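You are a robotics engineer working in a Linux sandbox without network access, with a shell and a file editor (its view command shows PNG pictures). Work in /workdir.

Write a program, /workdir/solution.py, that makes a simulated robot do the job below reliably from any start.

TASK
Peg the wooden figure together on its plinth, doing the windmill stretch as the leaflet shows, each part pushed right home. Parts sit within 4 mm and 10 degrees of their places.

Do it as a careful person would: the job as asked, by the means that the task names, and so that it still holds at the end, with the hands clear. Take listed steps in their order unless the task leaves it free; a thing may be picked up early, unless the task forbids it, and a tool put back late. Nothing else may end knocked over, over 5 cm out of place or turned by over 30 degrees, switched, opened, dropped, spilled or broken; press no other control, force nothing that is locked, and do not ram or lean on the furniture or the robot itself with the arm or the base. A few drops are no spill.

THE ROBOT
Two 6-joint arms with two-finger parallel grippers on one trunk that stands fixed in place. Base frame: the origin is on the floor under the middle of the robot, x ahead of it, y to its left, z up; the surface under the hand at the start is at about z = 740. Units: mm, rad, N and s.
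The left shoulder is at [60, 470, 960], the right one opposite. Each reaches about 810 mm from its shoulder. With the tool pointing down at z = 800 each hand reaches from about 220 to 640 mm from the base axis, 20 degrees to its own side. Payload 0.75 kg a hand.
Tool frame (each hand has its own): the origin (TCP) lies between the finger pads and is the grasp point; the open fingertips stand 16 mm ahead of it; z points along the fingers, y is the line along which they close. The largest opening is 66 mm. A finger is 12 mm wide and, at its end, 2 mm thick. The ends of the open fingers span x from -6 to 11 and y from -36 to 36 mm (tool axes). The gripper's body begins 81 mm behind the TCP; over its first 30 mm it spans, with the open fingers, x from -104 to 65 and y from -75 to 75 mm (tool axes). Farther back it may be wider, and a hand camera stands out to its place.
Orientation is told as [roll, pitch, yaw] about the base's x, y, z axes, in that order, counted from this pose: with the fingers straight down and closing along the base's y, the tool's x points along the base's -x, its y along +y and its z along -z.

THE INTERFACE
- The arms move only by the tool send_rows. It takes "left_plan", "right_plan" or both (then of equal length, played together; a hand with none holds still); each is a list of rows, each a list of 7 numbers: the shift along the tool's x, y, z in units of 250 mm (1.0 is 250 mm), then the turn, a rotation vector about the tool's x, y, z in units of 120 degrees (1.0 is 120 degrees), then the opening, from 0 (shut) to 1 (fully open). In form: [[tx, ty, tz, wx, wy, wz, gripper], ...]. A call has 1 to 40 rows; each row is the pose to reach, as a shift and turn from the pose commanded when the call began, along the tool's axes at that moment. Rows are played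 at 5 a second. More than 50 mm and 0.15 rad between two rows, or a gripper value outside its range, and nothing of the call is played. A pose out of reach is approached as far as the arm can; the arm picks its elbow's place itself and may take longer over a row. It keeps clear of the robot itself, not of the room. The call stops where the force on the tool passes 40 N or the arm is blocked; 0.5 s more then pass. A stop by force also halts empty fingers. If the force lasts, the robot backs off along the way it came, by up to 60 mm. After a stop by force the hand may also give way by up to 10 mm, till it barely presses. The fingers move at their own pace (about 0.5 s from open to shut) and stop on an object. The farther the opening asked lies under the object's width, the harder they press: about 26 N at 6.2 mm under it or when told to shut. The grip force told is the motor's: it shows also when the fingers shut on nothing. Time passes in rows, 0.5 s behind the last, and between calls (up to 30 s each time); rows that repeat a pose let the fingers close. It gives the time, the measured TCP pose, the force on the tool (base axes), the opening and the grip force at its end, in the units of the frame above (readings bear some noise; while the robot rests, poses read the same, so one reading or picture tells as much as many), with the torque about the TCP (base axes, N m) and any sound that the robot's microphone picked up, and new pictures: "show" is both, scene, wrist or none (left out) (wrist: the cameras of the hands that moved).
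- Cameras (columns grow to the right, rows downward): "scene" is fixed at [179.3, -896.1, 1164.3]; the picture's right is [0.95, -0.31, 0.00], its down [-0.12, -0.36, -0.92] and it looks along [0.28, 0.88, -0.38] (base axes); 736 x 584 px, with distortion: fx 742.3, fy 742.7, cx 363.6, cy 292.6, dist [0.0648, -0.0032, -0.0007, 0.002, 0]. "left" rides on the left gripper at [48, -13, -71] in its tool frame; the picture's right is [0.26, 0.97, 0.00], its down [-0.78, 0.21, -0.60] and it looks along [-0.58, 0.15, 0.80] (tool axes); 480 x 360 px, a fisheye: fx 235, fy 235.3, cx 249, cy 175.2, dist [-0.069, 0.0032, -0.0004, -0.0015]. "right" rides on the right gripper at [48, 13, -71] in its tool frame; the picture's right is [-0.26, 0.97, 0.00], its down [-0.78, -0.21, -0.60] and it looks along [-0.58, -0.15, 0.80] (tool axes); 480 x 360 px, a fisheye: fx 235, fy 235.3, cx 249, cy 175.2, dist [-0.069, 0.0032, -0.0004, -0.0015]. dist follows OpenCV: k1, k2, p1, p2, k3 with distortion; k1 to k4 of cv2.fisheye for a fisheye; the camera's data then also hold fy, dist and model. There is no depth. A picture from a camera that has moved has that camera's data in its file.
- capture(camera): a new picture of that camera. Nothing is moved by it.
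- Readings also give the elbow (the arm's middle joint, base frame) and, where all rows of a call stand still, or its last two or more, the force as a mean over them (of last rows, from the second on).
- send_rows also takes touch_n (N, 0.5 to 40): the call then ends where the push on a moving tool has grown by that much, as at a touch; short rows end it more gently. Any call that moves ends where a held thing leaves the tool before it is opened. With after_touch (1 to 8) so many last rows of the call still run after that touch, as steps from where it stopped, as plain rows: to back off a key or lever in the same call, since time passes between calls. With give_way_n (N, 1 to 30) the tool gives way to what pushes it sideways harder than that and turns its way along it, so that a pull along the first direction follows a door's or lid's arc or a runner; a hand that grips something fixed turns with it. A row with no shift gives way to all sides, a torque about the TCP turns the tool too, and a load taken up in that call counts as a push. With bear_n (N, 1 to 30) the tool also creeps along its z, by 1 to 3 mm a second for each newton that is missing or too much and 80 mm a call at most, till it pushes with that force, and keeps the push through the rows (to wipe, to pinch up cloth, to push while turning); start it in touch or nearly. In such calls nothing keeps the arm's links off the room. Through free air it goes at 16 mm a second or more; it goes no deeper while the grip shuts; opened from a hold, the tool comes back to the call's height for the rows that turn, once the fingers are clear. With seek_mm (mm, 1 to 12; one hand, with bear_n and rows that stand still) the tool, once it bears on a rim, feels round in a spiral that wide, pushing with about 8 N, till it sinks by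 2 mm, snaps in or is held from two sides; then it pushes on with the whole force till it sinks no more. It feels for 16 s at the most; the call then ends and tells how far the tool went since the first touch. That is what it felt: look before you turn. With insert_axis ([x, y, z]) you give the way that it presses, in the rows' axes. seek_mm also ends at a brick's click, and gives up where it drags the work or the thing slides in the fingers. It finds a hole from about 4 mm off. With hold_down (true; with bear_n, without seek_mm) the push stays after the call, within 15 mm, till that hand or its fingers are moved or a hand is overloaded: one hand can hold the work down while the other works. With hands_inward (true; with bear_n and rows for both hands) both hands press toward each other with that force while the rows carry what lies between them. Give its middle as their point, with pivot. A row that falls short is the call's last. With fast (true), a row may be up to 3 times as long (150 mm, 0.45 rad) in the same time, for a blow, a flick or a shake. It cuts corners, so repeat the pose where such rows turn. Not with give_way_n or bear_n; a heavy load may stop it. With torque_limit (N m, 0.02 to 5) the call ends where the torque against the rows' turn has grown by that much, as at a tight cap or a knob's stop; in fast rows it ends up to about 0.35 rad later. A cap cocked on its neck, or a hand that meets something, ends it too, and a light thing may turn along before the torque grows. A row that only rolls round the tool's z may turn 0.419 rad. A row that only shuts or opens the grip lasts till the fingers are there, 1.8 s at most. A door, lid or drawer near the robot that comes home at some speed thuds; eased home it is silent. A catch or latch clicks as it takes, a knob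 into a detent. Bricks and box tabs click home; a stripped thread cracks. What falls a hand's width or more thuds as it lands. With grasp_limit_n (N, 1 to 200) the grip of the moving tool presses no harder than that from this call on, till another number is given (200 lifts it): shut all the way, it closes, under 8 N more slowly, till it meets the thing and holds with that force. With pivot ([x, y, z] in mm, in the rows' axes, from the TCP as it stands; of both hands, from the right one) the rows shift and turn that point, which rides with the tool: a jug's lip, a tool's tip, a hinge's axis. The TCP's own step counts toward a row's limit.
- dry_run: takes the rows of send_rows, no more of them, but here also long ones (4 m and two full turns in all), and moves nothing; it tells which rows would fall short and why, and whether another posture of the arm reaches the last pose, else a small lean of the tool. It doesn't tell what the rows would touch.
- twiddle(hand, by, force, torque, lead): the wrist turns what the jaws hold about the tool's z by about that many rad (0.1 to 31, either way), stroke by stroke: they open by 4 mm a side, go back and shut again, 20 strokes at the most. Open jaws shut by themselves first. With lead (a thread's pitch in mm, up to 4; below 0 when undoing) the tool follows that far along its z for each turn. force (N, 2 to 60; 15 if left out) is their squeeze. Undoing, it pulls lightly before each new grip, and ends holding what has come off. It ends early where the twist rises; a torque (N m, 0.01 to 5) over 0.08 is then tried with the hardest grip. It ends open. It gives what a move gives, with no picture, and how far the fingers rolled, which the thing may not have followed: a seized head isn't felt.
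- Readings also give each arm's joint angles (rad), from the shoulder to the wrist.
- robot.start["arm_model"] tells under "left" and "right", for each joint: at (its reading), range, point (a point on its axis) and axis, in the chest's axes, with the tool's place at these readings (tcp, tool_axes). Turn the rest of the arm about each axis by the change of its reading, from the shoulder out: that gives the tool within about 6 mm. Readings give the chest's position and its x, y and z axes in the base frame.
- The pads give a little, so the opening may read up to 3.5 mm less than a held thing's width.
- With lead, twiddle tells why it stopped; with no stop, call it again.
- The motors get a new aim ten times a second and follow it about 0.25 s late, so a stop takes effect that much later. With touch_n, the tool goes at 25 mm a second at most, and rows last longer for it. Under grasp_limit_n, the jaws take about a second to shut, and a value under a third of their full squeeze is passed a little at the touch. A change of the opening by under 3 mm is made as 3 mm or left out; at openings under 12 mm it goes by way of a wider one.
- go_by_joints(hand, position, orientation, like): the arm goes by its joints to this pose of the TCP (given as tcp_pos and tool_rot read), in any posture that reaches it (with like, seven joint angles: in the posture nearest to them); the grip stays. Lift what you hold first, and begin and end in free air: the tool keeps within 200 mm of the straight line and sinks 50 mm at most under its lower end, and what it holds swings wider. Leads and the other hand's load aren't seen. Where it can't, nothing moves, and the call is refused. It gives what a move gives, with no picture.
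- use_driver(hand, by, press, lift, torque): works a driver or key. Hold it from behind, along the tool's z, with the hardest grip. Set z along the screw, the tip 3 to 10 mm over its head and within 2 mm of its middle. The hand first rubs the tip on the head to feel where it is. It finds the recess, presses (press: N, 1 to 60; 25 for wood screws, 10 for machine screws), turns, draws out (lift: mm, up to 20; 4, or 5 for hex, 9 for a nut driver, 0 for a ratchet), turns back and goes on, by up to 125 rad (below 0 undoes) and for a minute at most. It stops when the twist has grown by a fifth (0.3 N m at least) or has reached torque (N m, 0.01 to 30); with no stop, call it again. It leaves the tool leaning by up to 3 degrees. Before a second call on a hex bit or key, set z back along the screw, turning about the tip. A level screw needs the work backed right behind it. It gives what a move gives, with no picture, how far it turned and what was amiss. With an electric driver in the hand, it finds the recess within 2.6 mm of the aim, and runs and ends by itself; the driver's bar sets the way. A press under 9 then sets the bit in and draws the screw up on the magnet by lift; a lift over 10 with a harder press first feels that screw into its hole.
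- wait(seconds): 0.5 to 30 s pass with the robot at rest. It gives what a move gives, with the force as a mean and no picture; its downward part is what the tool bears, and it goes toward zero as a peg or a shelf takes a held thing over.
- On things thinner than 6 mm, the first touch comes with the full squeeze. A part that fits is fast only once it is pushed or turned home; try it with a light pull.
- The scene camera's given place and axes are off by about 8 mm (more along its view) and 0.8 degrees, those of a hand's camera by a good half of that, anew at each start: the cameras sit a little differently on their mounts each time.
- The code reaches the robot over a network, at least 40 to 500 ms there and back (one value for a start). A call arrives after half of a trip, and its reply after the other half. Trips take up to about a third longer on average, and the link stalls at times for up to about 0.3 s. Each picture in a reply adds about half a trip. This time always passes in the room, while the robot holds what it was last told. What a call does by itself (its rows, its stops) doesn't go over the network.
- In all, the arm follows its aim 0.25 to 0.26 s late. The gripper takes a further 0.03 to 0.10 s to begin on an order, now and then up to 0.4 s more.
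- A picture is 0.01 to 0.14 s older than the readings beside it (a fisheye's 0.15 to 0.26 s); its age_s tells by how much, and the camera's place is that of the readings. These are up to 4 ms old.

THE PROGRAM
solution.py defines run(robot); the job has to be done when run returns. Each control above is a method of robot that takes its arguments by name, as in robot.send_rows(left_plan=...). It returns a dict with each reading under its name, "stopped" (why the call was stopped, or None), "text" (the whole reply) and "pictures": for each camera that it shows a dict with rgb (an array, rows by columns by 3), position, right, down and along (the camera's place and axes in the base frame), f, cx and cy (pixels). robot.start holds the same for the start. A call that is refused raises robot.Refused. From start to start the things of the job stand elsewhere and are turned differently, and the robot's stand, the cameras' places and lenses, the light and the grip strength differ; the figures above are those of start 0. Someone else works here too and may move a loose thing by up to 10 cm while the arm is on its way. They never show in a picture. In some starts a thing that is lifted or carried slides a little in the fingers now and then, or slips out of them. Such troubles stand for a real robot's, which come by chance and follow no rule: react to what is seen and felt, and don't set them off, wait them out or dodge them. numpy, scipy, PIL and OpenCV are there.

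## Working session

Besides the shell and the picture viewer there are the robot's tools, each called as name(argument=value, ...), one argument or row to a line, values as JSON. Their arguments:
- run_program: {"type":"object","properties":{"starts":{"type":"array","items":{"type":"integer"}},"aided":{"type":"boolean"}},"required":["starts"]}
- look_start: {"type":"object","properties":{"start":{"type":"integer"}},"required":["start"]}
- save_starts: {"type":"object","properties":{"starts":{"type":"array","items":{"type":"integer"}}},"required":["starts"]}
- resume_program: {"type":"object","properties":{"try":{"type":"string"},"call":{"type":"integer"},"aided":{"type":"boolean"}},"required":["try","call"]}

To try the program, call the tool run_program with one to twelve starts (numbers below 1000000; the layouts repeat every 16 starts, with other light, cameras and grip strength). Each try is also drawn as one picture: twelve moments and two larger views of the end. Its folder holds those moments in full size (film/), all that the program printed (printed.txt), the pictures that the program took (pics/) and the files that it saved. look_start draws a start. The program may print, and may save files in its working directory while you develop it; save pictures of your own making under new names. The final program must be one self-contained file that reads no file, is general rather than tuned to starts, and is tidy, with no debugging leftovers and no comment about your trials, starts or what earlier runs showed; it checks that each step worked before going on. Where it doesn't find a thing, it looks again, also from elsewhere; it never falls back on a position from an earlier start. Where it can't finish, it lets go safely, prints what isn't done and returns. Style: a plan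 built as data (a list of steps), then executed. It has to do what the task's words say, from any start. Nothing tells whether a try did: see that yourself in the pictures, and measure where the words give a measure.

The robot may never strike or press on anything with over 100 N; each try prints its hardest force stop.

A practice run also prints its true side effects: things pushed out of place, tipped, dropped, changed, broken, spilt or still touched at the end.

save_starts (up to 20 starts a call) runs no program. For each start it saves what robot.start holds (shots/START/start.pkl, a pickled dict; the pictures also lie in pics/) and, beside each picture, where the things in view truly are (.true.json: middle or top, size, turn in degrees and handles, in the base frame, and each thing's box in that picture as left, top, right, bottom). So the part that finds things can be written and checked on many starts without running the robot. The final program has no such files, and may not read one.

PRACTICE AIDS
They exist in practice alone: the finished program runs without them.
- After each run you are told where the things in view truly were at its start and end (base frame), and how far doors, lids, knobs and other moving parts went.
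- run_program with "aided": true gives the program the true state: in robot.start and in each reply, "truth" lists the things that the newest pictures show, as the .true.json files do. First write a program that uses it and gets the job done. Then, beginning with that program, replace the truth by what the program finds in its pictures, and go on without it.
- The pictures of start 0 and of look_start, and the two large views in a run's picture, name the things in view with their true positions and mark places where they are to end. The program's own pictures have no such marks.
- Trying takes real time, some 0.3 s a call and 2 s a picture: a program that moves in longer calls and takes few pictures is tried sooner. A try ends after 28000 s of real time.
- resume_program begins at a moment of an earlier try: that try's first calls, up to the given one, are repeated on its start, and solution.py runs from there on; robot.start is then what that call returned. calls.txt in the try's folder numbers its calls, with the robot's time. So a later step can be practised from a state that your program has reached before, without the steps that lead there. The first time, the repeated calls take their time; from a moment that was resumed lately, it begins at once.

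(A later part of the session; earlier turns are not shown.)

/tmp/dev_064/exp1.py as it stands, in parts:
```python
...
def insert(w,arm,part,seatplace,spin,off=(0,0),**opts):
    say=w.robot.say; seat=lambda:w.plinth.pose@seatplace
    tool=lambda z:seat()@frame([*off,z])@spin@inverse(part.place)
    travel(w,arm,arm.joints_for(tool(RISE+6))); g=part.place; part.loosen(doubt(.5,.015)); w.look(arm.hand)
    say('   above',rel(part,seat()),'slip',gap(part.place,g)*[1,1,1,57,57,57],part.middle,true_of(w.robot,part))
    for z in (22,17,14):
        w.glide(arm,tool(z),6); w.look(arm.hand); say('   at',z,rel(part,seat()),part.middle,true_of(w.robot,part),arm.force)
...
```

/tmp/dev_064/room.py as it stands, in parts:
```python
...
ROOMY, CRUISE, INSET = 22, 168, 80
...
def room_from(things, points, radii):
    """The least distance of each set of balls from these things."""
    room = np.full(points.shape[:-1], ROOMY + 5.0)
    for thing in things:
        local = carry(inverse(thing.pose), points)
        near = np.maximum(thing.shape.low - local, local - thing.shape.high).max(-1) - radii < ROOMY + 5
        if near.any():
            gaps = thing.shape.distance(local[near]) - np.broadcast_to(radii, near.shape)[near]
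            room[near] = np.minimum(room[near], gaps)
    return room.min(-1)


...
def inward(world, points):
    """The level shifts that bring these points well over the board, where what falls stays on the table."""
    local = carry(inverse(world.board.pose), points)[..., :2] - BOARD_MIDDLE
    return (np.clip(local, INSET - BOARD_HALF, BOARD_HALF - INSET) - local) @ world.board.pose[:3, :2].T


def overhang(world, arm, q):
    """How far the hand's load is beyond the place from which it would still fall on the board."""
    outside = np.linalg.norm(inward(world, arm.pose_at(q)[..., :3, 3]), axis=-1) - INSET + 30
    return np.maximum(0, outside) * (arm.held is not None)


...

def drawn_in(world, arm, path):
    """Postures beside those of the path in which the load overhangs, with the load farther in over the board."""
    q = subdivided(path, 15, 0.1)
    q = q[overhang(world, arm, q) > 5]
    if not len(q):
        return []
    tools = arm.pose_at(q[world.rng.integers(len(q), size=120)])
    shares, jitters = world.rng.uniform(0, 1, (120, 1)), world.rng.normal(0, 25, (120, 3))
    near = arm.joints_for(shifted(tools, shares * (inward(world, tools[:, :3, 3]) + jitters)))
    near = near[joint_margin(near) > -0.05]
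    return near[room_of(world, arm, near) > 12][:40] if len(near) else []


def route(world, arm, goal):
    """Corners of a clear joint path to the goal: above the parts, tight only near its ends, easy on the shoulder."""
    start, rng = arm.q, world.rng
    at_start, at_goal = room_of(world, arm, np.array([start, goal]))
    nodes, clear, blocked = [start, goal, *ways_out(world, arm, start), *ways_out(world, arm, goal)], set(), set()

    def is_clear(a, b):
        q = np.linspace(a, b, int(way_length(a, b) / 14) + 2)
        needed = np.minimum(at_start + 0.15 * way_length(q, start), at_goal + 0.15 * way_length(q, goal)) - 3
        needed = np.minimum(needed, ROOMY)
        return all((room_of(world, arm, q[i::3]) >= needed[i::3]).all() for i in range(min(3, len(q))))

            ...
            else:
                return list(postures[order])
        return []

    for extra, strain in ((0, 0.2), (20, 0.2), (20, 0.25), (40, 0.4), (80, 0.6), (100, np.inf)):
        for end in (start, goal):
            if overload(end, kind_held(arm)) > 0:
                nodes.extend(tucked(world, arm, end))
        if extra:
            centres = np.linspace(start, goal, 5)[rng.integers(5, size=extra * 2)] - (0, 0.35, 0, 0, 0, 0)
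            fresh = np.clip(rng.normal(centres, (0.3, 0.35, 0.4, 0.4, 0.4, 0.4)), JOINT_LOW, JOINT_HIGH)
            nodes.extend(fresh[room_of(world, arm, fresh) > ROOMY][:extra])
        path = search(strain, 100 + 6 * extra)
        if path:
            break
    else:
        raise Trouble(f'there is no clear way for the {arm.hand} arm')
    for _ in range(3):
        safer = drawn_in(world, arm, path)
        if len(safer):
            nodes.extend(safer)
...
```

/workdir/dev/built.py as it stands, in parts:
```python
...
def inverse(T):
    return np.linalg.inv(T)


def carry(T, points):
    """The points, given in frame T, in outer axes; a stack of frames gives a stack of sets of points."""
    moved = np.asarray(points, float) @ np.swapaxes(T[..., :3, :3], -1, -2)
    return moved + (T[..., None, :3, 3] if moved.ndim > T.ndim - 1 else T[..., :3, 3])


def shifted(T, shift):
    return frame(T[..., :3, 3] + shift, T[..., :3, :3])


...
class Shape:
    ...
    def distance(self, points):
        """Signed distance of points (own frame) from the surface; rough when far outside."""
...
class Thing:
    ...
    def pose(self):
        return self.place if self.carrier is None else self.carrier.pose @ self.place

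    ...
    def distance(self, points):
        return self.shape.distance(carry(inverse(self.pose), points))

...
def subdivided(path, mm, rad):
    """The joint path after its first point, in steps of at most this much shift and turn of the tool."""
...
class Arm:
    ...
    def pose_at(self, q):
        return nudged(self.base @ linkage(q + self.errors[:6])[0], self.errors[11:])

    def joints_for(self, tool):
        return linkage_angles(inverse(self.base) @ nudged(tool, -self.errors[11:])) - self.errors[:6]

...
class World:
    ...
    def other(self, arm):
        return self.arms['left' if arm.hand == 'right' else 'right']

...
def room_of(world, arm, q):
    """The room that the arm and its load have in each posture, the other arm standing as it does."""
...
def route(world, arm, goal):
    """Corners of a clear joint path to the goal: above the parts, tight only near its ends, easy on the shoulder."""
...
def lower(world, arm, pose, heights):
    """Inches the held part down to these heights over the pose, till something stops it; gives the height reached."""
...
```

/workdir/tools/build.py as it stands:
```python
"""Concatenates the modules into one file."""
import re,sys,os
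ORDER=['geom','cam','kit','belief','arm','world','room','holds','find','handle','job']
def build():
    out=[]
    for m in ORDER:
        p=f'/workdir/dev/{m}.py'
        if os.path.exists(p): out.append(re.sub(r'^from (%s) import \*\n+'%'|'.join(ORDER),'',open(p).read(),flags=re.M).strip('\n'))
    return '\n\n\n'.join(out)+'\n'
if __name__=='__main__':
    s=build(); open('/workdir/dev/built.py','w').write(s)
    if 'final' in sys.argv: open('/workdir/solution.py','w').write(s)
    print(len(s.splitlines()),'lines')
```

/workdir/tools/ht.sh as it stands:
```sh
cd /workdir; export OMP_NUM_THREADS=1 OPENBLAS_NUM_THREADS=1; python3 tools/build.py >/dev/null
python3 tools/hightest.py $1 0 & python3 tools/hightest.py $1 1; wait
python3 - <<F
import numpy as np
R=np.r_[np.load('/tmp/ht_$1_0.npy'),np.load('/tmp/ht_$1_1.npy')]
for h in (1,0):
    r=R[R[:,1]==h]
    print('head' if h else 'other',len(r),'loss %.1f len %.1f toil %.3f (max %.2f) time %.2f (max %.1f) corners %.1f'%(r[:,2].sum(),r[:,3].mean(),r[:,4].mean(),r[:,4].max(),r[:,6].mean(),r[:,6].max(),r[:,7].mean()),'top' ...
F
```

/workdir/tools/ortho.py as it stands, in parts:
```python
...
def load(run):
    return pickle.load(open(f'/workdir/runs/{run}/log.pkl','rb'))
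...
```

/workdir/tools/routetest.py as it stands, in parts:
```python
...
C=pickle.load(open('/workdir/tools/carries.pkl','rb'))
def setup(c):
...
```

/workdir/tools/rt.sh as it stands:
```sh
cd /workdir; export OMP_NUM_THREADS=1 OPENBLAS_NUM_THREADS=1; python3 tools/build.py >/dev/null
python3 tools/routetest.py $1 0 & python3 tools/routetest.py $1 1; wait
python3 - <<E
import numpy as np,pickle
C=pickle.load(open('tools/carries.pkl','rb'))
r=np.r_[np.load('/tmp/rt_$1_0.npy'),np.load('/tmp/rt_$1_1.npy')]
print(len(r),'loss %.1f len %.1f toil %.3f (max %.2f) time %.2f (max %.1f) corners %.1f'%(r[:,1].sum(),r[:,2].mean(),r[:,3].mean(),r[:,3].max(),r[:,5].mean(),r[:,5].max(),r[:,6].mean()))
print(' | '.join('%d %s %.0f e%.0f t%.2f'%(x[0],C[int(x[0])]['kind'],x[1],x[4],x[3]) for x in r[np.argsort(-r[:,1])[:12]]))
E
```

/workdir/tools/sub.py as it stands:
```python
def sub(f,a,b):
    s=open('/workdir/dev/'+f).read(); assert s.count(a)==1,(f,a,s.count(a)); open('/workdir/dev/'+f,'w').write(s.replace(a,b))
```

```bash
cd /workdir && cat > /tmp/h1.py <<'E'
import sys,time; sys.path[:0]=['/workdir/dev','/workdir/tools']
from routetest import *
np.set_printoptions(precision=2,suppress=True,linewidth=170)
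R=np.r_[np.load('/tmp/ht_base_0.npy'),np.load('/tmp/ht_base_1.npy')]
R=R[R[:,1]==1]
for r in R:
    c=C[int(r[0])]
    s=setup(c); w,a=s
    p0=carry(inverse(w.board.pose),a.pose_at(c['q0'])[:3,3]); p1=carry(inverse(w.board.pose),a.pose_at(c['q1'])[:3,3])
    print(int(r[0]),c['hand'][0],w.board.pose[:2,3].round(),'loss %.0f len %d edge %.0f t %.0f top %.0f'%(r[2],r[3],r[5],r[6],r[8]),c['q0'],c['q1'],p0.round(),p1.round())
E
python3 /tmp/h1.py; grep -n "BOARD_" dev/kit.py | head
```

```text
28 r [458. -71.] loss 15 len 60 edge -4 t 3 top 207 [ 0.96  0.52  1.72  0.13  0.68 -0.27] [ 1.33  0.32  1.99 -1.54  1.06  0.01] [-141.   11.   62.] [-137.    3.  207.]
70 r [ 511. -121.] loss 36 len 150 edge 4 t 6 top 200 [ 0.73  0.56  1.75 -0.38  1.23  2.53] [ 1.12  0.19  1.96 -1.09  0.82 -1.19] [-131. -155.   61.] [-138.   -1.  203.]
96 r [ 466. -174.] loss 16 len 150 edge -15 t 8 top 458 [ 0.17  0.75  1.38  0.52  1.2  -2.  ] [ 1.19 -0.01  2.19 -1.16  0.87 -1.19] [  62. -126.   61.] [-140.   -2.  209.]
128 r [460. -76.] loss 11 len 150 edge 4 t 14 top 357 [ 0.39  0.61  1.65 -0.72  0.7   1.41] [ 1.29  0.24  1.89 -1.16  0.88 -1.01] [ 101. -280.   61.] [-138.    4.  208.]
184 r [ 458. -123.] loss 12 len 107 edge 0 t 10 top 320 [ 0.3   0.61  1.64  0.66  0.62 -1.41] [ 1.27  0.13  2.02 -1.07  0.9  -1.18] [  77. -126.   59.] [-141.   -2.  207.]
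200 r [509. -74.] loss 12 len 145 edge -33 t 9 top 271 [ 0.53  0.62  1.62  0.35  1.27 -2.51] [ 1.19  0.28  1.82 -1.15  0.77 -1.06] [-141. -140.   62.] [-140.    0.  204.]
228 r [ 466. -172.] loss 10 len 137 edge 1 t 12 top 304 [ 0.17  0.79  1.31  0.49  1.27 -2.07] [ 1.19 -0.01  2.2  -1.18  0.86 -1.15] [  63. -126.   58.] [-139.   -2.  209.]
242 l [458. -73.] loss 12 len 94 edge -38 t 7 top 360 [-0.71  0.66  1.57 -0.65  0.68  1.4 ] [-1.37  0.63  1.29  1.05  0.93  0.93] [-45. 144.  58.] [-139.    2.  201.]
270 r [ 456. -124.] loss 7 len 119 edge 1 t 13 top 344 [ 0.32  1.09  0.81  0.93  1.   -1.55] [ 1.08  0.01  2.05 -0.59  0.67 -1.47] [162.  -4.  59.] [-140.   -3.  209.]
11 r [ 413. -121.] loss 9 len 136 edge -22 t 7 top 283 [ 0.53  0.75  1.54 -0.02  1.63  0.19] [ 1.29 -0.01  2.08 -0.8   0.75 -1.26] [ -62. -180.   57.] [-138.   -3.  211.]
41 r [ 513. -120.] loss 7 len 190 edge 3 t 29 top 205 [ 0.74  0.54  1.79 -0.41  1.19  2.48] [ 1.11  0.19  1.96 -1.07  0.8  -1.21] [-132. -158.   60.] [-140.    1.  202.]
57 r [ 506. -127.] loss 11 len 159 edge 2 t 8 top 256 [ 0.31  0.79  1.32  0.28  1.47 -2.57] [ 1.14  0.2   1.94 -1.2   0.83 -1.23] [ -54. -159.   59.] [-140.   -3.  205.]
85 r [ 506. -124.] loss 15 len 134 edge -33 t 11 top 471 [ 0.3   0.75  1.37  0.32  1.41 -2.46] [ 1.13  0.19  1.99 -1.28  0.76 -1.01] [ -54. -155.   62.] [-139.    1.  203.]
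113 l [456. -69.] loss 21 len 57 edge -11 t 2 top 204 [-1.02  0.77  1.33 -0.55  0.65  1.07] [-1.37  0.63  1.25  0.97  0.95  0.99] [-142.   13.   56.] [-137.   -1.  204.]
143 r [ 510. -123.] loss 23 len 158 edge -33 t 8 top 413 [ 0.74  0.55  1.77 -0.4   1.21  2.52] [ 1.11  0.19  1.95 -1.07  0.82 -1.2 ] [-131. -157.   60.] [-137.   -1.  202.]
155 r [ 418. -177.] loss 7 len 116 edge 4 t 21 top 259 [ 0.29  1.    0.98  0.86  1.31 -1.85] [ 1.14 -0.17  2.28 -0.72  0.71 -1.35] [138.   6.  61.] [-139.   -5.  208.]
169 r [ 507. -123.] loss 17 len 138 edge 2 t 12 top 493 [ 0.3   0.76  1.36  0.31  1.42 -2.51] [ 1.14  0.2   1.93 -1.16  0.84 -1.26] [ -53. -156.   59.] [-140.   -1.  206.]
217 r [464. -78.] loss 16 len 223 edge -33 t 10 top 414 [ 0.63  0.43  1.96 -0.43  1.17  2.5 ] [ 1.27  0.25  1.89 -1.13  0.92 -0.96] [-105. -268.   65.] [-141.    0.  204.]
257 r [ 411. -175.] loss 13 len 167 edge 8 t 9 top 312 [ 0.05  0.18  2.44  0.63  0.88 -2.54] [ 1.36 -0.06  2.24 -1.07  0.97 -1.06] [-139. -192.   65.] [-139.    1.  213.]
8:BOARD_THICKNESS = 9
9:BOARD_MIDDLE, BOARD_HALF = np.array([25, 0]), np.array([170, 300])
24:    slab = Loft([-BOARD_THICKNESS, -0.8, 0], [oblong(*BOARD_HALF, BOARD_MIDDLE)] * 3, [BROWN, GREEN])
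```

```bash
cd /workdir && python3 - <<'E'
import sys; sys.path.insert(0,'tools')
from sub import sub
sub('room.py','''    """Postures beside those of the path in which the load overhangs, with the load farther in over the board."""
    q = subdivided(path, 15, 0.1)
    q = q[overhang(world, arm, q) > 5]
    if not len(q):
        return []
    tools = arm.pose_at(q[world.rng.integers(len(q), size=120)])
    shares, jitters = world.rng.uniform(0, 1, (120, 1)), world.rng.normal(0, 25, (120, 3))
    near = arm.joints_for(shifted(tools, shares * (inward(world, tools[:, :3, 3]) + jitters)))
''','''    """Postures beside those of the path in which the load overhangs or is high up, with it farther in and lower."""
    q = subdivided(path, 15, 0.1)
    tools = arm.pose_at(q)
    excess = np.maximum(0, tools[:, 2, 3] - max(*tools[[0, -1], 2, 3], world.board.pose[2, 3] + CRUISE))
    exposed = np.flatnonzero((overhang(world, arm, q) > 5) | (excess > 70))
    if arm.held is None or not len(exposed):
        return []
    some = world.rng.choice(exposed, 120)
    shifts = inward(world, tools[some, :3, 3]) - np.outer(excess[some], (0, 0, 1.3)) + world.rng.normal(0, 25, (120, 3))
    near = arm.joints_for(shifted(tools[some], world.rng.uniform(0, 1, (120, 1)) * shifts))
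''')
E
time bash tools/ht.sh low
```

```text
head 19 loss 281.9 len 136.0 toil 0.000 (max 0.00) time 10.17 (max 28.4) corners 4.3 top [312. 386. 461. 493.] end 205.0 mean z 214.0 sum z*len 29932
other 49 loss 48.9 len 85.4 toil 0.010 (max 0.22) time 1.04 (max 11.6) corners 3.7 top [228. 250. 317. 385.] end 101.0 mean z 167.0 sum z*len 14805
real	2m23.723s
user	4m6.911s
sys	0m0.871s
```

```bash
cd /workdir && cat > /tmp/h2.py <<'E'
import sys,time; sys.path[:0]=['/workdir/dev','/workdir/tools']
from routetest import *
np.set_printoptions(precision=2,suppress=True,linewidth=170)
for i in (169,85,96,217):
    c=C[i]; w,a=setup(c)
    print(i,'rooms',room_of(w,a,np.array([a.q,c['q1']])), 'other',w.other(a).q)
    path=route(w,a,c['q1'])
    for q in [a.q,*path]:
        T=inverse(w.board.pose)@a.pose_at(q); print('   ',q,T[:3,3].round(),T[:3,2],room_of(w,a,q[None]))
    print(' straight')
    for q in np.linspace(a.q,c['q1'],9):
        T=inverse(w.board.pose)@a.pose_at(q); print('   ',q,T[:3,3].round(),T[:3,2],room_of(w,a,q[None]))
E
python3 /tmp/h2.py
```

```text
169 rooms [27.  20.6] other [-0.   -0.43  2.06  0.    1.46  0.05]
    [ 0.3   0.76  1.36  0.31  1.42 -2.51] [ -53. -156.   59.] [-0.43  0.26 -0.87] [27.]
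    [ 0.31  0.57  1.2   0.31  1.74 -2.38] [ -53. -156.  199.] [-0.43  0.26 -0.87] [27.]
    [ 1.07 -0.05  1.65 -1.6   1.15 -1.26] [-84. -67. 496.] [ 1.   -0.08 -0.05] [27.]
    [ 1.14  0.08  1.76 -0.96  1.   -1.58] [-140.   -1.  301.] [ 0.76  0.07 -0.65] [27.]
    [ 1.14  0.13  1.85 -1.05  0.92 -1.44] [-140.   -1.  256.] [ 0.76  0.07 -0.65] [27.]
    [ 1.14  0.2   1.93 -1.16  0.84 -1.26] [-140.   -1.  206.] [ 0.76  0.07 -0.65] [20.6]
 straight
    [ 0.3   0.76  1.36  0.31  1.42 -2.51] [ -53. -156.   59.] [-0.43  0.26 -0.87] [27.]
    [ 0.41  0.69  1.43  0.12  1.35 -2.36] [ -66. -150.   62.] [-0.35  0.06 -0.94] [27.]
    [ 0.51  0.62  1.5  -0.06  1.27 -2.2 ] [ -75. -144.   71.] [-0.21 -0.1  -0.97] [27.]
    [ 0.62  0.55  1.57 -0.24  1.2  -2.04] [ -79. -134.   85.] [-0.04 -0.22 -0.97] [21.33]
    [ 0.72  0.48  1.64 -0.43  1.13 -1.88] [ -82. -118.  104.] [ 0.15 -0.28 -0.95] [4.54]
    [ 0.83  0.41  1.72 -0.61  1.06 -1.73] [-87. -96. 127.] [ 0.35 -0.28 -0.89] [-0.18]
    [ 0.93  0.34  1.79 -0.8   0.98 -1.57] [-96. -68. 152.] [ 0.53 -0.21 -0.82] [11.73]
    [ 1.04  0.27  1.86 -0.98  0.91 -1.41] [-113.  -35.  179.] [ 0.67 -0.09 -0.74] [16.81]
    [ 1.14  0.2   1.93 -1.16  0.84 -1.26] [-140.   -1.  206.] [ 0.76  0.07 -0.65] [20.6]
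85 rooms [27.  17.5] other [ 0.   -0.43  2.06  0.    1.46  0.06]
    [ 0.3   0.75  1.37  0.32  1.41 -2.46] [ -54. -155.   62.] [-0.42  0.27 -0.86] [27.]
    [ 0.3   0.6   1.3   0.32  1.62 -2.38] [ -54. -155.  157.] [-0.42  0.27 -0.86] [27.]
    [ 0.53 -0.2   1.75 -0.98  0.53 -1.66] [  -3. -185.  470.] [ 0.96  0.09 -0.28] [27.]
    [ 1.23  0.07  2.03 -1.19  0.86 -1.06] [-178.   -6.  234.] [ 0.77  0.14 -0.62] [27.]
    [ 1.13  0.19  1.99 -1.28  0.76 -1.01] [-139.    1.  203.] [ 0.77  0.14 -0.62] [17.5]
 straight
    [ 0.3   0.75  1.37  0.32  1.41 -2.46] [ -54. -155.   62.] [-0.42  0.27 -0.86] [27.]
    [ 0.4   0.68  1.45  0.12  1.33 -2.28] [ -67. -153.   63.] [-0.34  0.07 -0.94] [27.]
    [ 0.51  0.61  1.53 -0.08  1.25 -2.1 ] [ -74. -149.   70.] [-0.2  -0.11 -0.97] [27.]
    [ 0.61  0.54  1.61 -0.28  1.17 -1.92] [ -77. -141.   84.] [-0.01 -0.23 -0.97] [27.]
    [ 0.72  0.47  1.68 -0.48  1.08 -1.73] [ -78. -126.  103.] [ 0.19 -0.29 -0.94] [10.02]
    [ 0.82  0.4   1.76 -0.68  1.   -1.55] [ -81. -102.  127.] [ 0.4  -0.27 -0.88] [-1.87]
    [ 0.92  0.33  1.84 -0.88  0.92 -1.37] [-90. -72. 152.] [ 0.57 -0.19 -0.8 ] [9.84]
    [ 1.03  0.26  1.92 -1.08  0.84 -1.19] [-109.  -36.  178.] [ 0.71 -0.04 -0.71] [9.96]
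    [ 1.13  0.19  1.99 -1.28  0.76 -1.01] [-139.    1.  203.] [ 0.77  0.14 -0.62] [17.5]
96 rooms [27.   20.27] other [ 0.01 -0.42  2.06 -0.02  1.52  0.  ]
    [ 0.17  0.75  1.38  0.52  1.2  -2.  ] [  62. -126.   61.] [-0.14  0.48 -0.86] [27.]
    [ 0.17  0.6   1.3   0.48  1.39 -1.87] [  62. -126.  156.] [-0.14  0.48 -0.86] [27.]
    [ 0.63 -0.31  1.93 -1.08  0.4  -1.45] [ -7. -87. 459.] [ 0.93  0.29 -0.22] [27.]
    [ 1.01 -0.22  2.42 -1.    1.31 -1.13] [-160. -200.  215.] [ 0.6  -0.5  -0.63] [27.]
    [ 1.19 -0.01  2.19 -1.16  0.87 -1.19] [-140.   -2.  209.] [ 0.75  0.08 -0.66] [20.27]
 straight
    [ 0.17  0.75  1.38  0.52  1.2  -2.  ] [  62. -126.   61.] [-0.14  0.48 -0.86] [27.]
    [ 0.3   0.65  1.48  0.31  1.15 -1.9 ] [  25. -107.   66.] [-0.16  0.29 -0.94] [2.34]
    [ 0.42  0.56  1.58  0.1   1.11 -1.8 ] [ -6. -95.  76.] [-0.12  0.1  -0.99] [-17.85]
    [ 0.55  0.47  1.68 -0.11  1.07 -1.69] [-31. -86.  91.] [-0.01 -0.06 -1.  ] [-18.29]
    [ 0.68  0.37  1.78 -0.32  1.03 -1.59] [-52. -76. 110.] [ 0.14 -0.17 -0.98] [-30.36]
    [ 0.81  0.28  1.88 -0.53  0.99 -1.49] [-70. -63. 133.] [ 0.32 -0.21 -0.92] [-30.7]
    [ 0.93  0.18  1.99 -0.74  0.95 -1.39] [-89. -46. 158.] [ 0.5  -0.18 -0.85] [-1.37]
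    [ 1.06  0.09  2.09 -0.95  0.91 -1.29] [-111.  -25.  184.] [ 0.65 -0.08 -0.76] [12.75]
    [ 1.19 -0.01  2.19 -1.16  0.87 -1.19] [-140.   -2.  209.] [ 0.75  0.08 -0.66] [20.27]
217 rooms [27.   18.22] other [ 0.03 -0.4   1.74 -0.    1.8   0.07]
    [ 0.63  0.43  1.96 -0.43  1.17  2.5 ] [-105. -268.   65.] [-0.03 -0.49 -0.87] [27.]
    [ 0.62  0.27  1.78 -0.24  0.83  1.85] [ -12. -151.  159.] [ 0.35  0.04 -0.93] [27.]
    [ 0.84  0.14  2.05 -0.69  0.97  0.79] [ -85. -188.  157.] [ 0.47 -0.24 -0.85] [27.]
    [ 0.82  0.03  1.84 -1.61  1.35 -1.4 ] [   9. -230.  415.] [ 0.89 -0.46 -0.04] [27.]
    [ 1.36  0.15  1.91 -1.06  1.03 -1.  ] [-179.   -7.  235.] [ 0.77  0.14 -0.62] [27.]
    [ 1.27  0.25  1.89 -1.13  0.92 -0.96] [-141.    0.  204.] [ 0.77  0.14 -0.62] [18.22]
 straight
    [ 0.63  0.43  1.96 -0.43  1.17  2.5 ] [-105. -268.   65.] [-0.03 -0.49 -0.87] [27.]
    [ 0.71  0.41  1.95 -0.52  1.14  2.07] [ -95. -242.   77.] [ 0.12 -0.48 -0.87] [27.]
    [ 0.79  0.39  1.94 -0.6   1.11  1.63] [ -87. -213.   90.] [ 0.26 -0.45 -0.85] [27.]
    [ 0.87  0.36  1.93 -0.69  1.08  1.2 ] [ -83. -180.  105.] [ 0.39 -0.4  -0.83] [27.]
    [ 0.95  0.34  1.92 -0.78  1.05  0.77] [ -84. -145.  122.] [ 0.5  -0.32 -0.8 ] [12.95]
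    [ 1.03  0.32  1.92 -0.87  1.02  0.34] [ -90. -109.  141.] [ 0.6  -0.22 -0.77] [10.61]
    [ 1.11  0.3   1.91 -0.95  0.98 -0.1 ] [-101.  -72.  160.] [ 0.68 -0.11 -0.72] [27.]
    [ 1.19  0.27  1.9  -1.04  0.95 -0.53] [-118.  -35.  182.] [ 0.74  0.01 -0.67] [19.37]
    [ 1.27  0.25  1.89 -1.13  0.92 -0.96] [-141.    0.  204.] [ 0.77  0.14 -0.62] [18.22]
```

```bash
cd /workdir && python3 - <<'E'
import sys; sys.path.insert(0,'tools')
from sub import sub
sub('room.py','''def drawn_in(world, arm, path):''','''def scattered(world, arm, start, goal, spread, count):
    """Roomy postures about the straight way between two, most of them higher."""
    centres = start + world.rng.uniform(0, 1, (3 * count, 1)) * (goal - start)
    offsets = world.rng.normal((0, -0.35, 0, 0, 0, 0), (0.3, 0.35, 0.4, 0.4, 0.4, 0.4), centres.shape)
    postures = np.clip(centres + spread * offsets, JOINT_LOW, JOINT_HIGH)
    return postures[room_of(world, arm, postures) > ROOMY][:count]


def drawn_in(world, arm, path):''')
sub('room.py','''        if extra:
            centres = np.linspace(start, goal, 5)[rng.integers(5, size=extra * 2)] - (0, 0.35, 0, 0, 0, 0)
            fresh = np.clip(rng.normal(centres, (0.3, 0.35, 0.4, 0.4, 0.4, 0.4)), JOINT_LOW, JOINT_HIGH)
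            nodes.extend(fresh[room_of(world, arm, fresh) > ROOMY][:extra])
''','''        if extra:
            nodes.extend([*scattered(world, arm, start, goal, 0.3, 30), *scattered(world, arm, start, goal, 1, extra)])
''')
sub('room.py','''    start, rng = arm.q, world.rng
    at_start''','''    start = arm.q
    at_start''')
E
time bash tools/ht.sh near
```

```text
head 19 loss 178.4 len 130.4 toil 0.000 (max 0.00) time 14.21 (max 31.3) corners 4.8 top [236. 264. 331. 424.] end 205.0 mean z 183.0 sum z*len 24543
other 49 loss 48.7 len 84.5 toil 0.010 (max 0.22) time 0.95 (max 11.4) corners 3.7 top [228. 250. 294. 385.] end 101.0 mean z 166.0 sum z*len 14527
real	2m55.451s
user	5m17.816s
sys	0m2.640s
```

```bash
cd /workdir && cat > /tmp/h3.py <<'E'
import sys,time,cProfile,pstats; sys.path[:0]=['/workdir/dev','/workdir/tools']
from routetest import *
def go():
    for i in (169,85,96,217):
        c=C[i]; w,a=setup(c); t=time.process_time(); path=route(w,a,c['q1']); print(i,time.process_time()-t,len(path))
cProfile.run('go()','/tmp/p.out'); pstats.Stats('/tmp/p.out').sort_stats('cumtime').print_stats(22)
E
OMP_NUM_THREADS=1 python3 /tmp/h3.py | cut -c1-150 | head -45; grep -n "def distance" -A22 dev/geom.py | head -80
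```

```text
169 7.909999568 4
85 10.023158832000002 5
96 25.550173302999998 5
217 10.055376248999998 5
Sat Dec 26 06:25:45 2026    /tmp/p.out

         9719627 function calls (9599009 primitive calls) in 53.825 seconds

   Ordered by: cumulative time
   List reduced from 338 to 22 due to restriction <22>

   ncalls  tottime  percall  cumtime  percall filename:lineno(function)
        1    0.000    0.000   53.825   53.825 {built-in method builtins.exec}
        1    0.000    0.000   53.825   53.825 <string>:1(<module>)
        1    0.001    0.001   53.825   53.825 /tmp/h3.py:3(go)
        4    0.001    0.000   53.817   13.454 /workdir/dev/built.py:1243(route)
       25    2.753    0.110   51.360    2.054 /workdir/dev/built.py:1255(search)
     5334    0.087    0.000   42.620    0.008 /workdir/dev/built.py:1149(room_of)
     4565    0.138    0.000   40.885    0.009 /workdir/dev/built.py:1249(is_clear)
     4585    0.010    0.000   40.314    0.009 {built-in method builtins.all}
     9865    0.055    0.000   40.314    0.004 /workdir/dev/built.py:1253(<genexpr>)
     5334    0.066    0.000   30.290    0.006 /workdir/dev/built.py:1114(room_for)
     5334    6.126    0.001   28.953    0.005 /workdir/dev/built.py:1102(room_from)
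   236084   17.446    0.000   17.446    0.000 {method 'reduce' of 'numpy.ufunc' objects}
    64085    0.046    0.000   15.697    0.000 {method 'max' of 'numpy.ndarray' objects}
     5334    1.285    0.000    7.499    0.001 /workdir/dev/built.py:1123(room_between)
    10668    0.105    0.000    4.697    0.000 /workdir/dev/built.py:1132(with_load)
    96237    4.381    0.000    4.579    0.000 /workdir/dev/built.py:68(carry)
    10668    0.330    0.000    3.823    0.000 /workdir/dev/built.py:867(balls)
    26867    1.294    0.000    3.675    0.000 /workdir/dev/built.py:713(linkage)
    16142    0.248    0.000    3.587    0.000 /workdir/dev/built.py:850(pose_at)


185:    def distance(self, points):
186-        """Signed distance of points (own frame) from the surface; rough when far outside."""
187-        if self._grid is None:
188-            self._build_grid()
189-        at = (points - self.corner) / self.cell
190-        held = np.clip(at, 0, np.array(self._grid.shape) - 1)
191-        i = np.rint(held).astype(int)
192-        return self._grid[i[..., 0], i[..., 1], i[..., 2]] + np.linalg.norm(at - held, axis=-1) * self.cell * 0.7
193-
194-    def specks(self, count):
195-        """About this many points spread over the visible surface, with their normals and colours."""
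196-        normals = unit(self.normals.sum(1))
197-        plain = self.colours[:, 0] == self.colours[:, 1]
198-        bare = np.flatnonzero(plain & (self.distance(self.points + 2.5 * normals) > 0.5))
199-        chosen, far = [], np.full(len(bare), np.inf)
200-        for _ in range(count):
201-            chosen.append(bare[np.argmax(far)])
202-            far = np.minimum(far, np.linalg.norm(self.points[bare] - self.points[chosen[-1]], axis=1))
203-        return self.points[chosen], normals[chosen], self.colours[chosen, 0]
204-
205-    def hides(self, points, eye, depth=0.4):
206-        """Which points (own frame) this shape hides from the eye."""
207-        ray = eye - points
```

```bash
cd /workdir && python3 - <<'E'
import numpy as np,timeit
for shape in ((5,900,3),(100,300,3),(3,400,3)):
    d=np.random.rand(*shape); lo=np.zeros(3); hi=np.ones(3); M=np.eye(4)
    def a(): 
        l=d@M[:3,:3].T+M[:3,3]; return np.maximum(lo-l,l-hi).max(-1)
    def b():
        l=d@M[:3,:3].T+M[:3,3]; x,y,z=np.moveaxis(np.maximum(lo-l,l-hi),-1,0); return np.maximum(np.maximum(x,y),z)
    f=d.reshape(-1,3).T.copy()
    def c():
        l=M[:3,:3]@f+M[:3,3:]; return np.maximum(lo[:,None]-l,l-hi[:,None]).max(0)
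    print([round(timeit.timeit(g,number=200)*5,3) for g in (a,b,c)])
E
sed -n 60,75p dev/geom.py
```

```text
[0.242, 0.089, 0.018]
[2.181, 1.166, 0.708]
[0.073, 0.035, 0.014]
    T[..., :3, :3], T[..., :3, 3], T[..., 3, 3] = R, p, 1
    return T


def inverse(T):
    return np.linalg.inv(T)


def carry(T, points):
    """The points, given in frame T, in outer axes; a stack of frames gives a stack of sets of points."""
    moved = np.asarray(points, float) @ np.swapaxes(T[..., :3, :3], -1, -2)
    return moved + (T[..., None, :3, 3] if moved.ndim > T.ndim - 1 else T[..., :3, 3])


def shifted(T, shift):
    return frame(T[..., :3, 3] + shift, T[..., :3, :3])
```

```bash
cd /workdir && python3 - <<'E'
import sys; sys.path.insert(0,'tools')
from sub import sub
sub('room.py','''    room = np.full(points.shape[:-1], ROOMY + 5.0)
    for thing in things:
        local = carry(inverse(thing.pose), points)
        near = np.maximum(thing.shape.low - local, local - thing.shape.high).max(-1) - radii < ROOMY + 5
        if near.any():
            gaps = thing.shape.distance(local[near]) - np.broadcast_to(radii, near.shape)[near]
            room[near] = np.minimum(room[near], gaps)
    return room.min(-1)
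''','''    columns, radii = points.reshape(-1, 3).T.copy(), np.broadcast_to(radii, points.shape[:-1]).ravel()
    room = np.full(len(radii), ROOMY + 5.0)
    for thing in things:
        back = inverse(thing.pose)
        local = back[:3, :3] @ columns + back[:3, 3:]
        outside = np.maximum(thing.shape.low[:, None] - local, local - thing.shape.high[:, None]).max(0)
        near = np.flatnonzero(outside - radii < ROOMY + 5)
        if len(near):
            room[near] = np.minimum(room[near], thing.shape.distance(local.T[near]) - radii[near])
    return room.reshape(points.shape[:-1]).min(-1)
''')
E
python3 tools/build.py; OMP_NUM_THREADS=1 python3 /tmp/h3.py | cut -c1-150 | head -32; time bash tools/ht.sh near2
```

```text
2613 lines
169 4.252484458 4
85 5.936530359999999 5
96 14.234153357 5
217 5.301717978999999 5
Sat Dec 26 06:26:42 2026    /tmp/p.out

         9804077 function calls (9683459 primitive calls) in 29.868 seconds

   Ordered by: cumulative time
   List reduced from 339 to 22 due to restriction <22>

   ncalls  tottime  percall  cumtime  percall filename:lineno(function)
        1    0.000    0.000   29.868   29.868 {built-in method builtins.exec}
        1    0.000    0.000   29.868   29.868 <string>:1(<module>)
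        1    0.001    0.001   29.868   29.868 /tmp/h3.py:3(go)
        4    0.001    0.000   29.862    7.465 /workdir/dev/built.py:1245(route)
       25    2.558    0.102   28.702    1.148 /workdir/dev/built.py:1257(search)
     5334    0.072    0.000   19.454    0.004 /workdir/dev/built.py:1151(room_of)
     4565    0.120    0.000   18.949    0.004 /workdir/dev/built.py:1251(is_clear)
     9865    0.047    0.000   18.437    0.002 /workdir/dev/built.py:1255(<genexpr>)
     4585    0.008    0.000   18.437    0.004 {built-in method builtins.all}
     5334    0.064    0.000    7.770    0.001 /workdir/dev/built.py:1116(room_for)
     5334    1.145    0.000    7.009    0.001 /workdir/dev/built.py:1125(room_between)
     5334    2.680    0.001    6.496    0.001 /workdir/dev/built.py:1102(room_from)
    10668    0.099    0.000    4.563    0.000 /workdir/dev/built.py:1134(with_load)
    10668    0.311    0.000    3.689    0.000 /workdir/dev/built.py:867(balls)
    26867    1.205    0.000    3.529    0.000 /workdir/dev/built.py:713(linkage)
    16142    0.232    0.000    3.443    0.000 /workdir/dev/built.py:850(pose_at)
     5334    2.938    0.001    2.938    0.001 {built-in method scipy.spatial._distance_pybind.cdist_euclidean}
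       25    0.057    0.002    2.197    0.088 /workdir/dev/built.py:1203(way_costs)
head 19 loss 178.4 len 130.4 toil 0.000 (max 0.00) time 7.99 (max 19.6) corners 4.8 top [236. 264. 331. 424.] end 205.0 mean z 183.0 sum z*len 24543
other 49 loss 48.7 len 84.5 toil 0.010 (max 0.22) time 0.45 (max 4.5) corners 3.7 top [228. 250. 294. 385.] end 101.0 mean z 166.0 sum z*len 14527
real	1m39.439s
user	2m55.336s
sys	0m2.354s
```

```bash
cd /workdir && ls -t /tmp/rt_*_0.npy | head -3; time bash tools/rt.sh near2; python3 - <<'E'
import numpy as np,glob,os
for f in sorted(glob.glob('/tmp/rt_*_0.npy'),key=os.path.getmtime)[-4:]:
    r=np.r_[np.load(f),np.load(f.replace('_0.npy','_1.npy'))]
    print(f,len(r),'loss %.1f len %.1f toil %.3f (max %.2f) time %.2f (max %.1f) corners %.1f'%(r[:,1].sum(),r[:,2].mean(),r[:,3].mean(),r[:,3].max(),r[:,5].mean(),r[:,5].max(),r[:,6].mean()))
E
```

```text
/tmp/rt_pol_0.npy
/tmp/rt_lob_0.npy
/tmp/rt_base_0.npy
186 loss 353.3 len 89.5 toil 0.008 (max 0.22) time 1.34 (max 19.6) corners 4.1
113 head 31 e-31 t0.00 | 28 head 15 e-4 t0.00 | 143 head 14 e-2 t0.00 | 70 head 14 e5 t0.00 | 240 trunk 13 e-1 t0.14 | 41 head 12 e3 t0.00 | 217 head 9 e6 t0.00 | 198 trunk 8 e2 t0.16 | 200 head 8 e4 t0.00 | 155 head 8 e-3 t0.00 | 228 head 7 e1 t0.00 | 270 head 7 e1 t0.00
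/tmp/rt_base_0.npy 186 loss 560.4 len 95.9 toil 0.006 (max 0.18) time 0.75 (max 20.1) corners 3.6
/tmp/rt_lob_0.npy 186 loss 542.2 len 95.9 toil 0.008 (max 0.22) time 0.79 (max 21.2) corners 3.7
/tmp/rt_pol_0.npy 186 loss 498.6 len 95.9 toil 0.009 (max 0.22) time 1.72 (max 26.2) corners 3.8
/tmp/rt_near2_0.npy 186 loss 353.3 len 89.5 toil 0.008 (max 0.22) time 1.34 (max 19.6) corners 4.1
real	2m13.531s
user	4m9.167s
sys	0m2.762s
```

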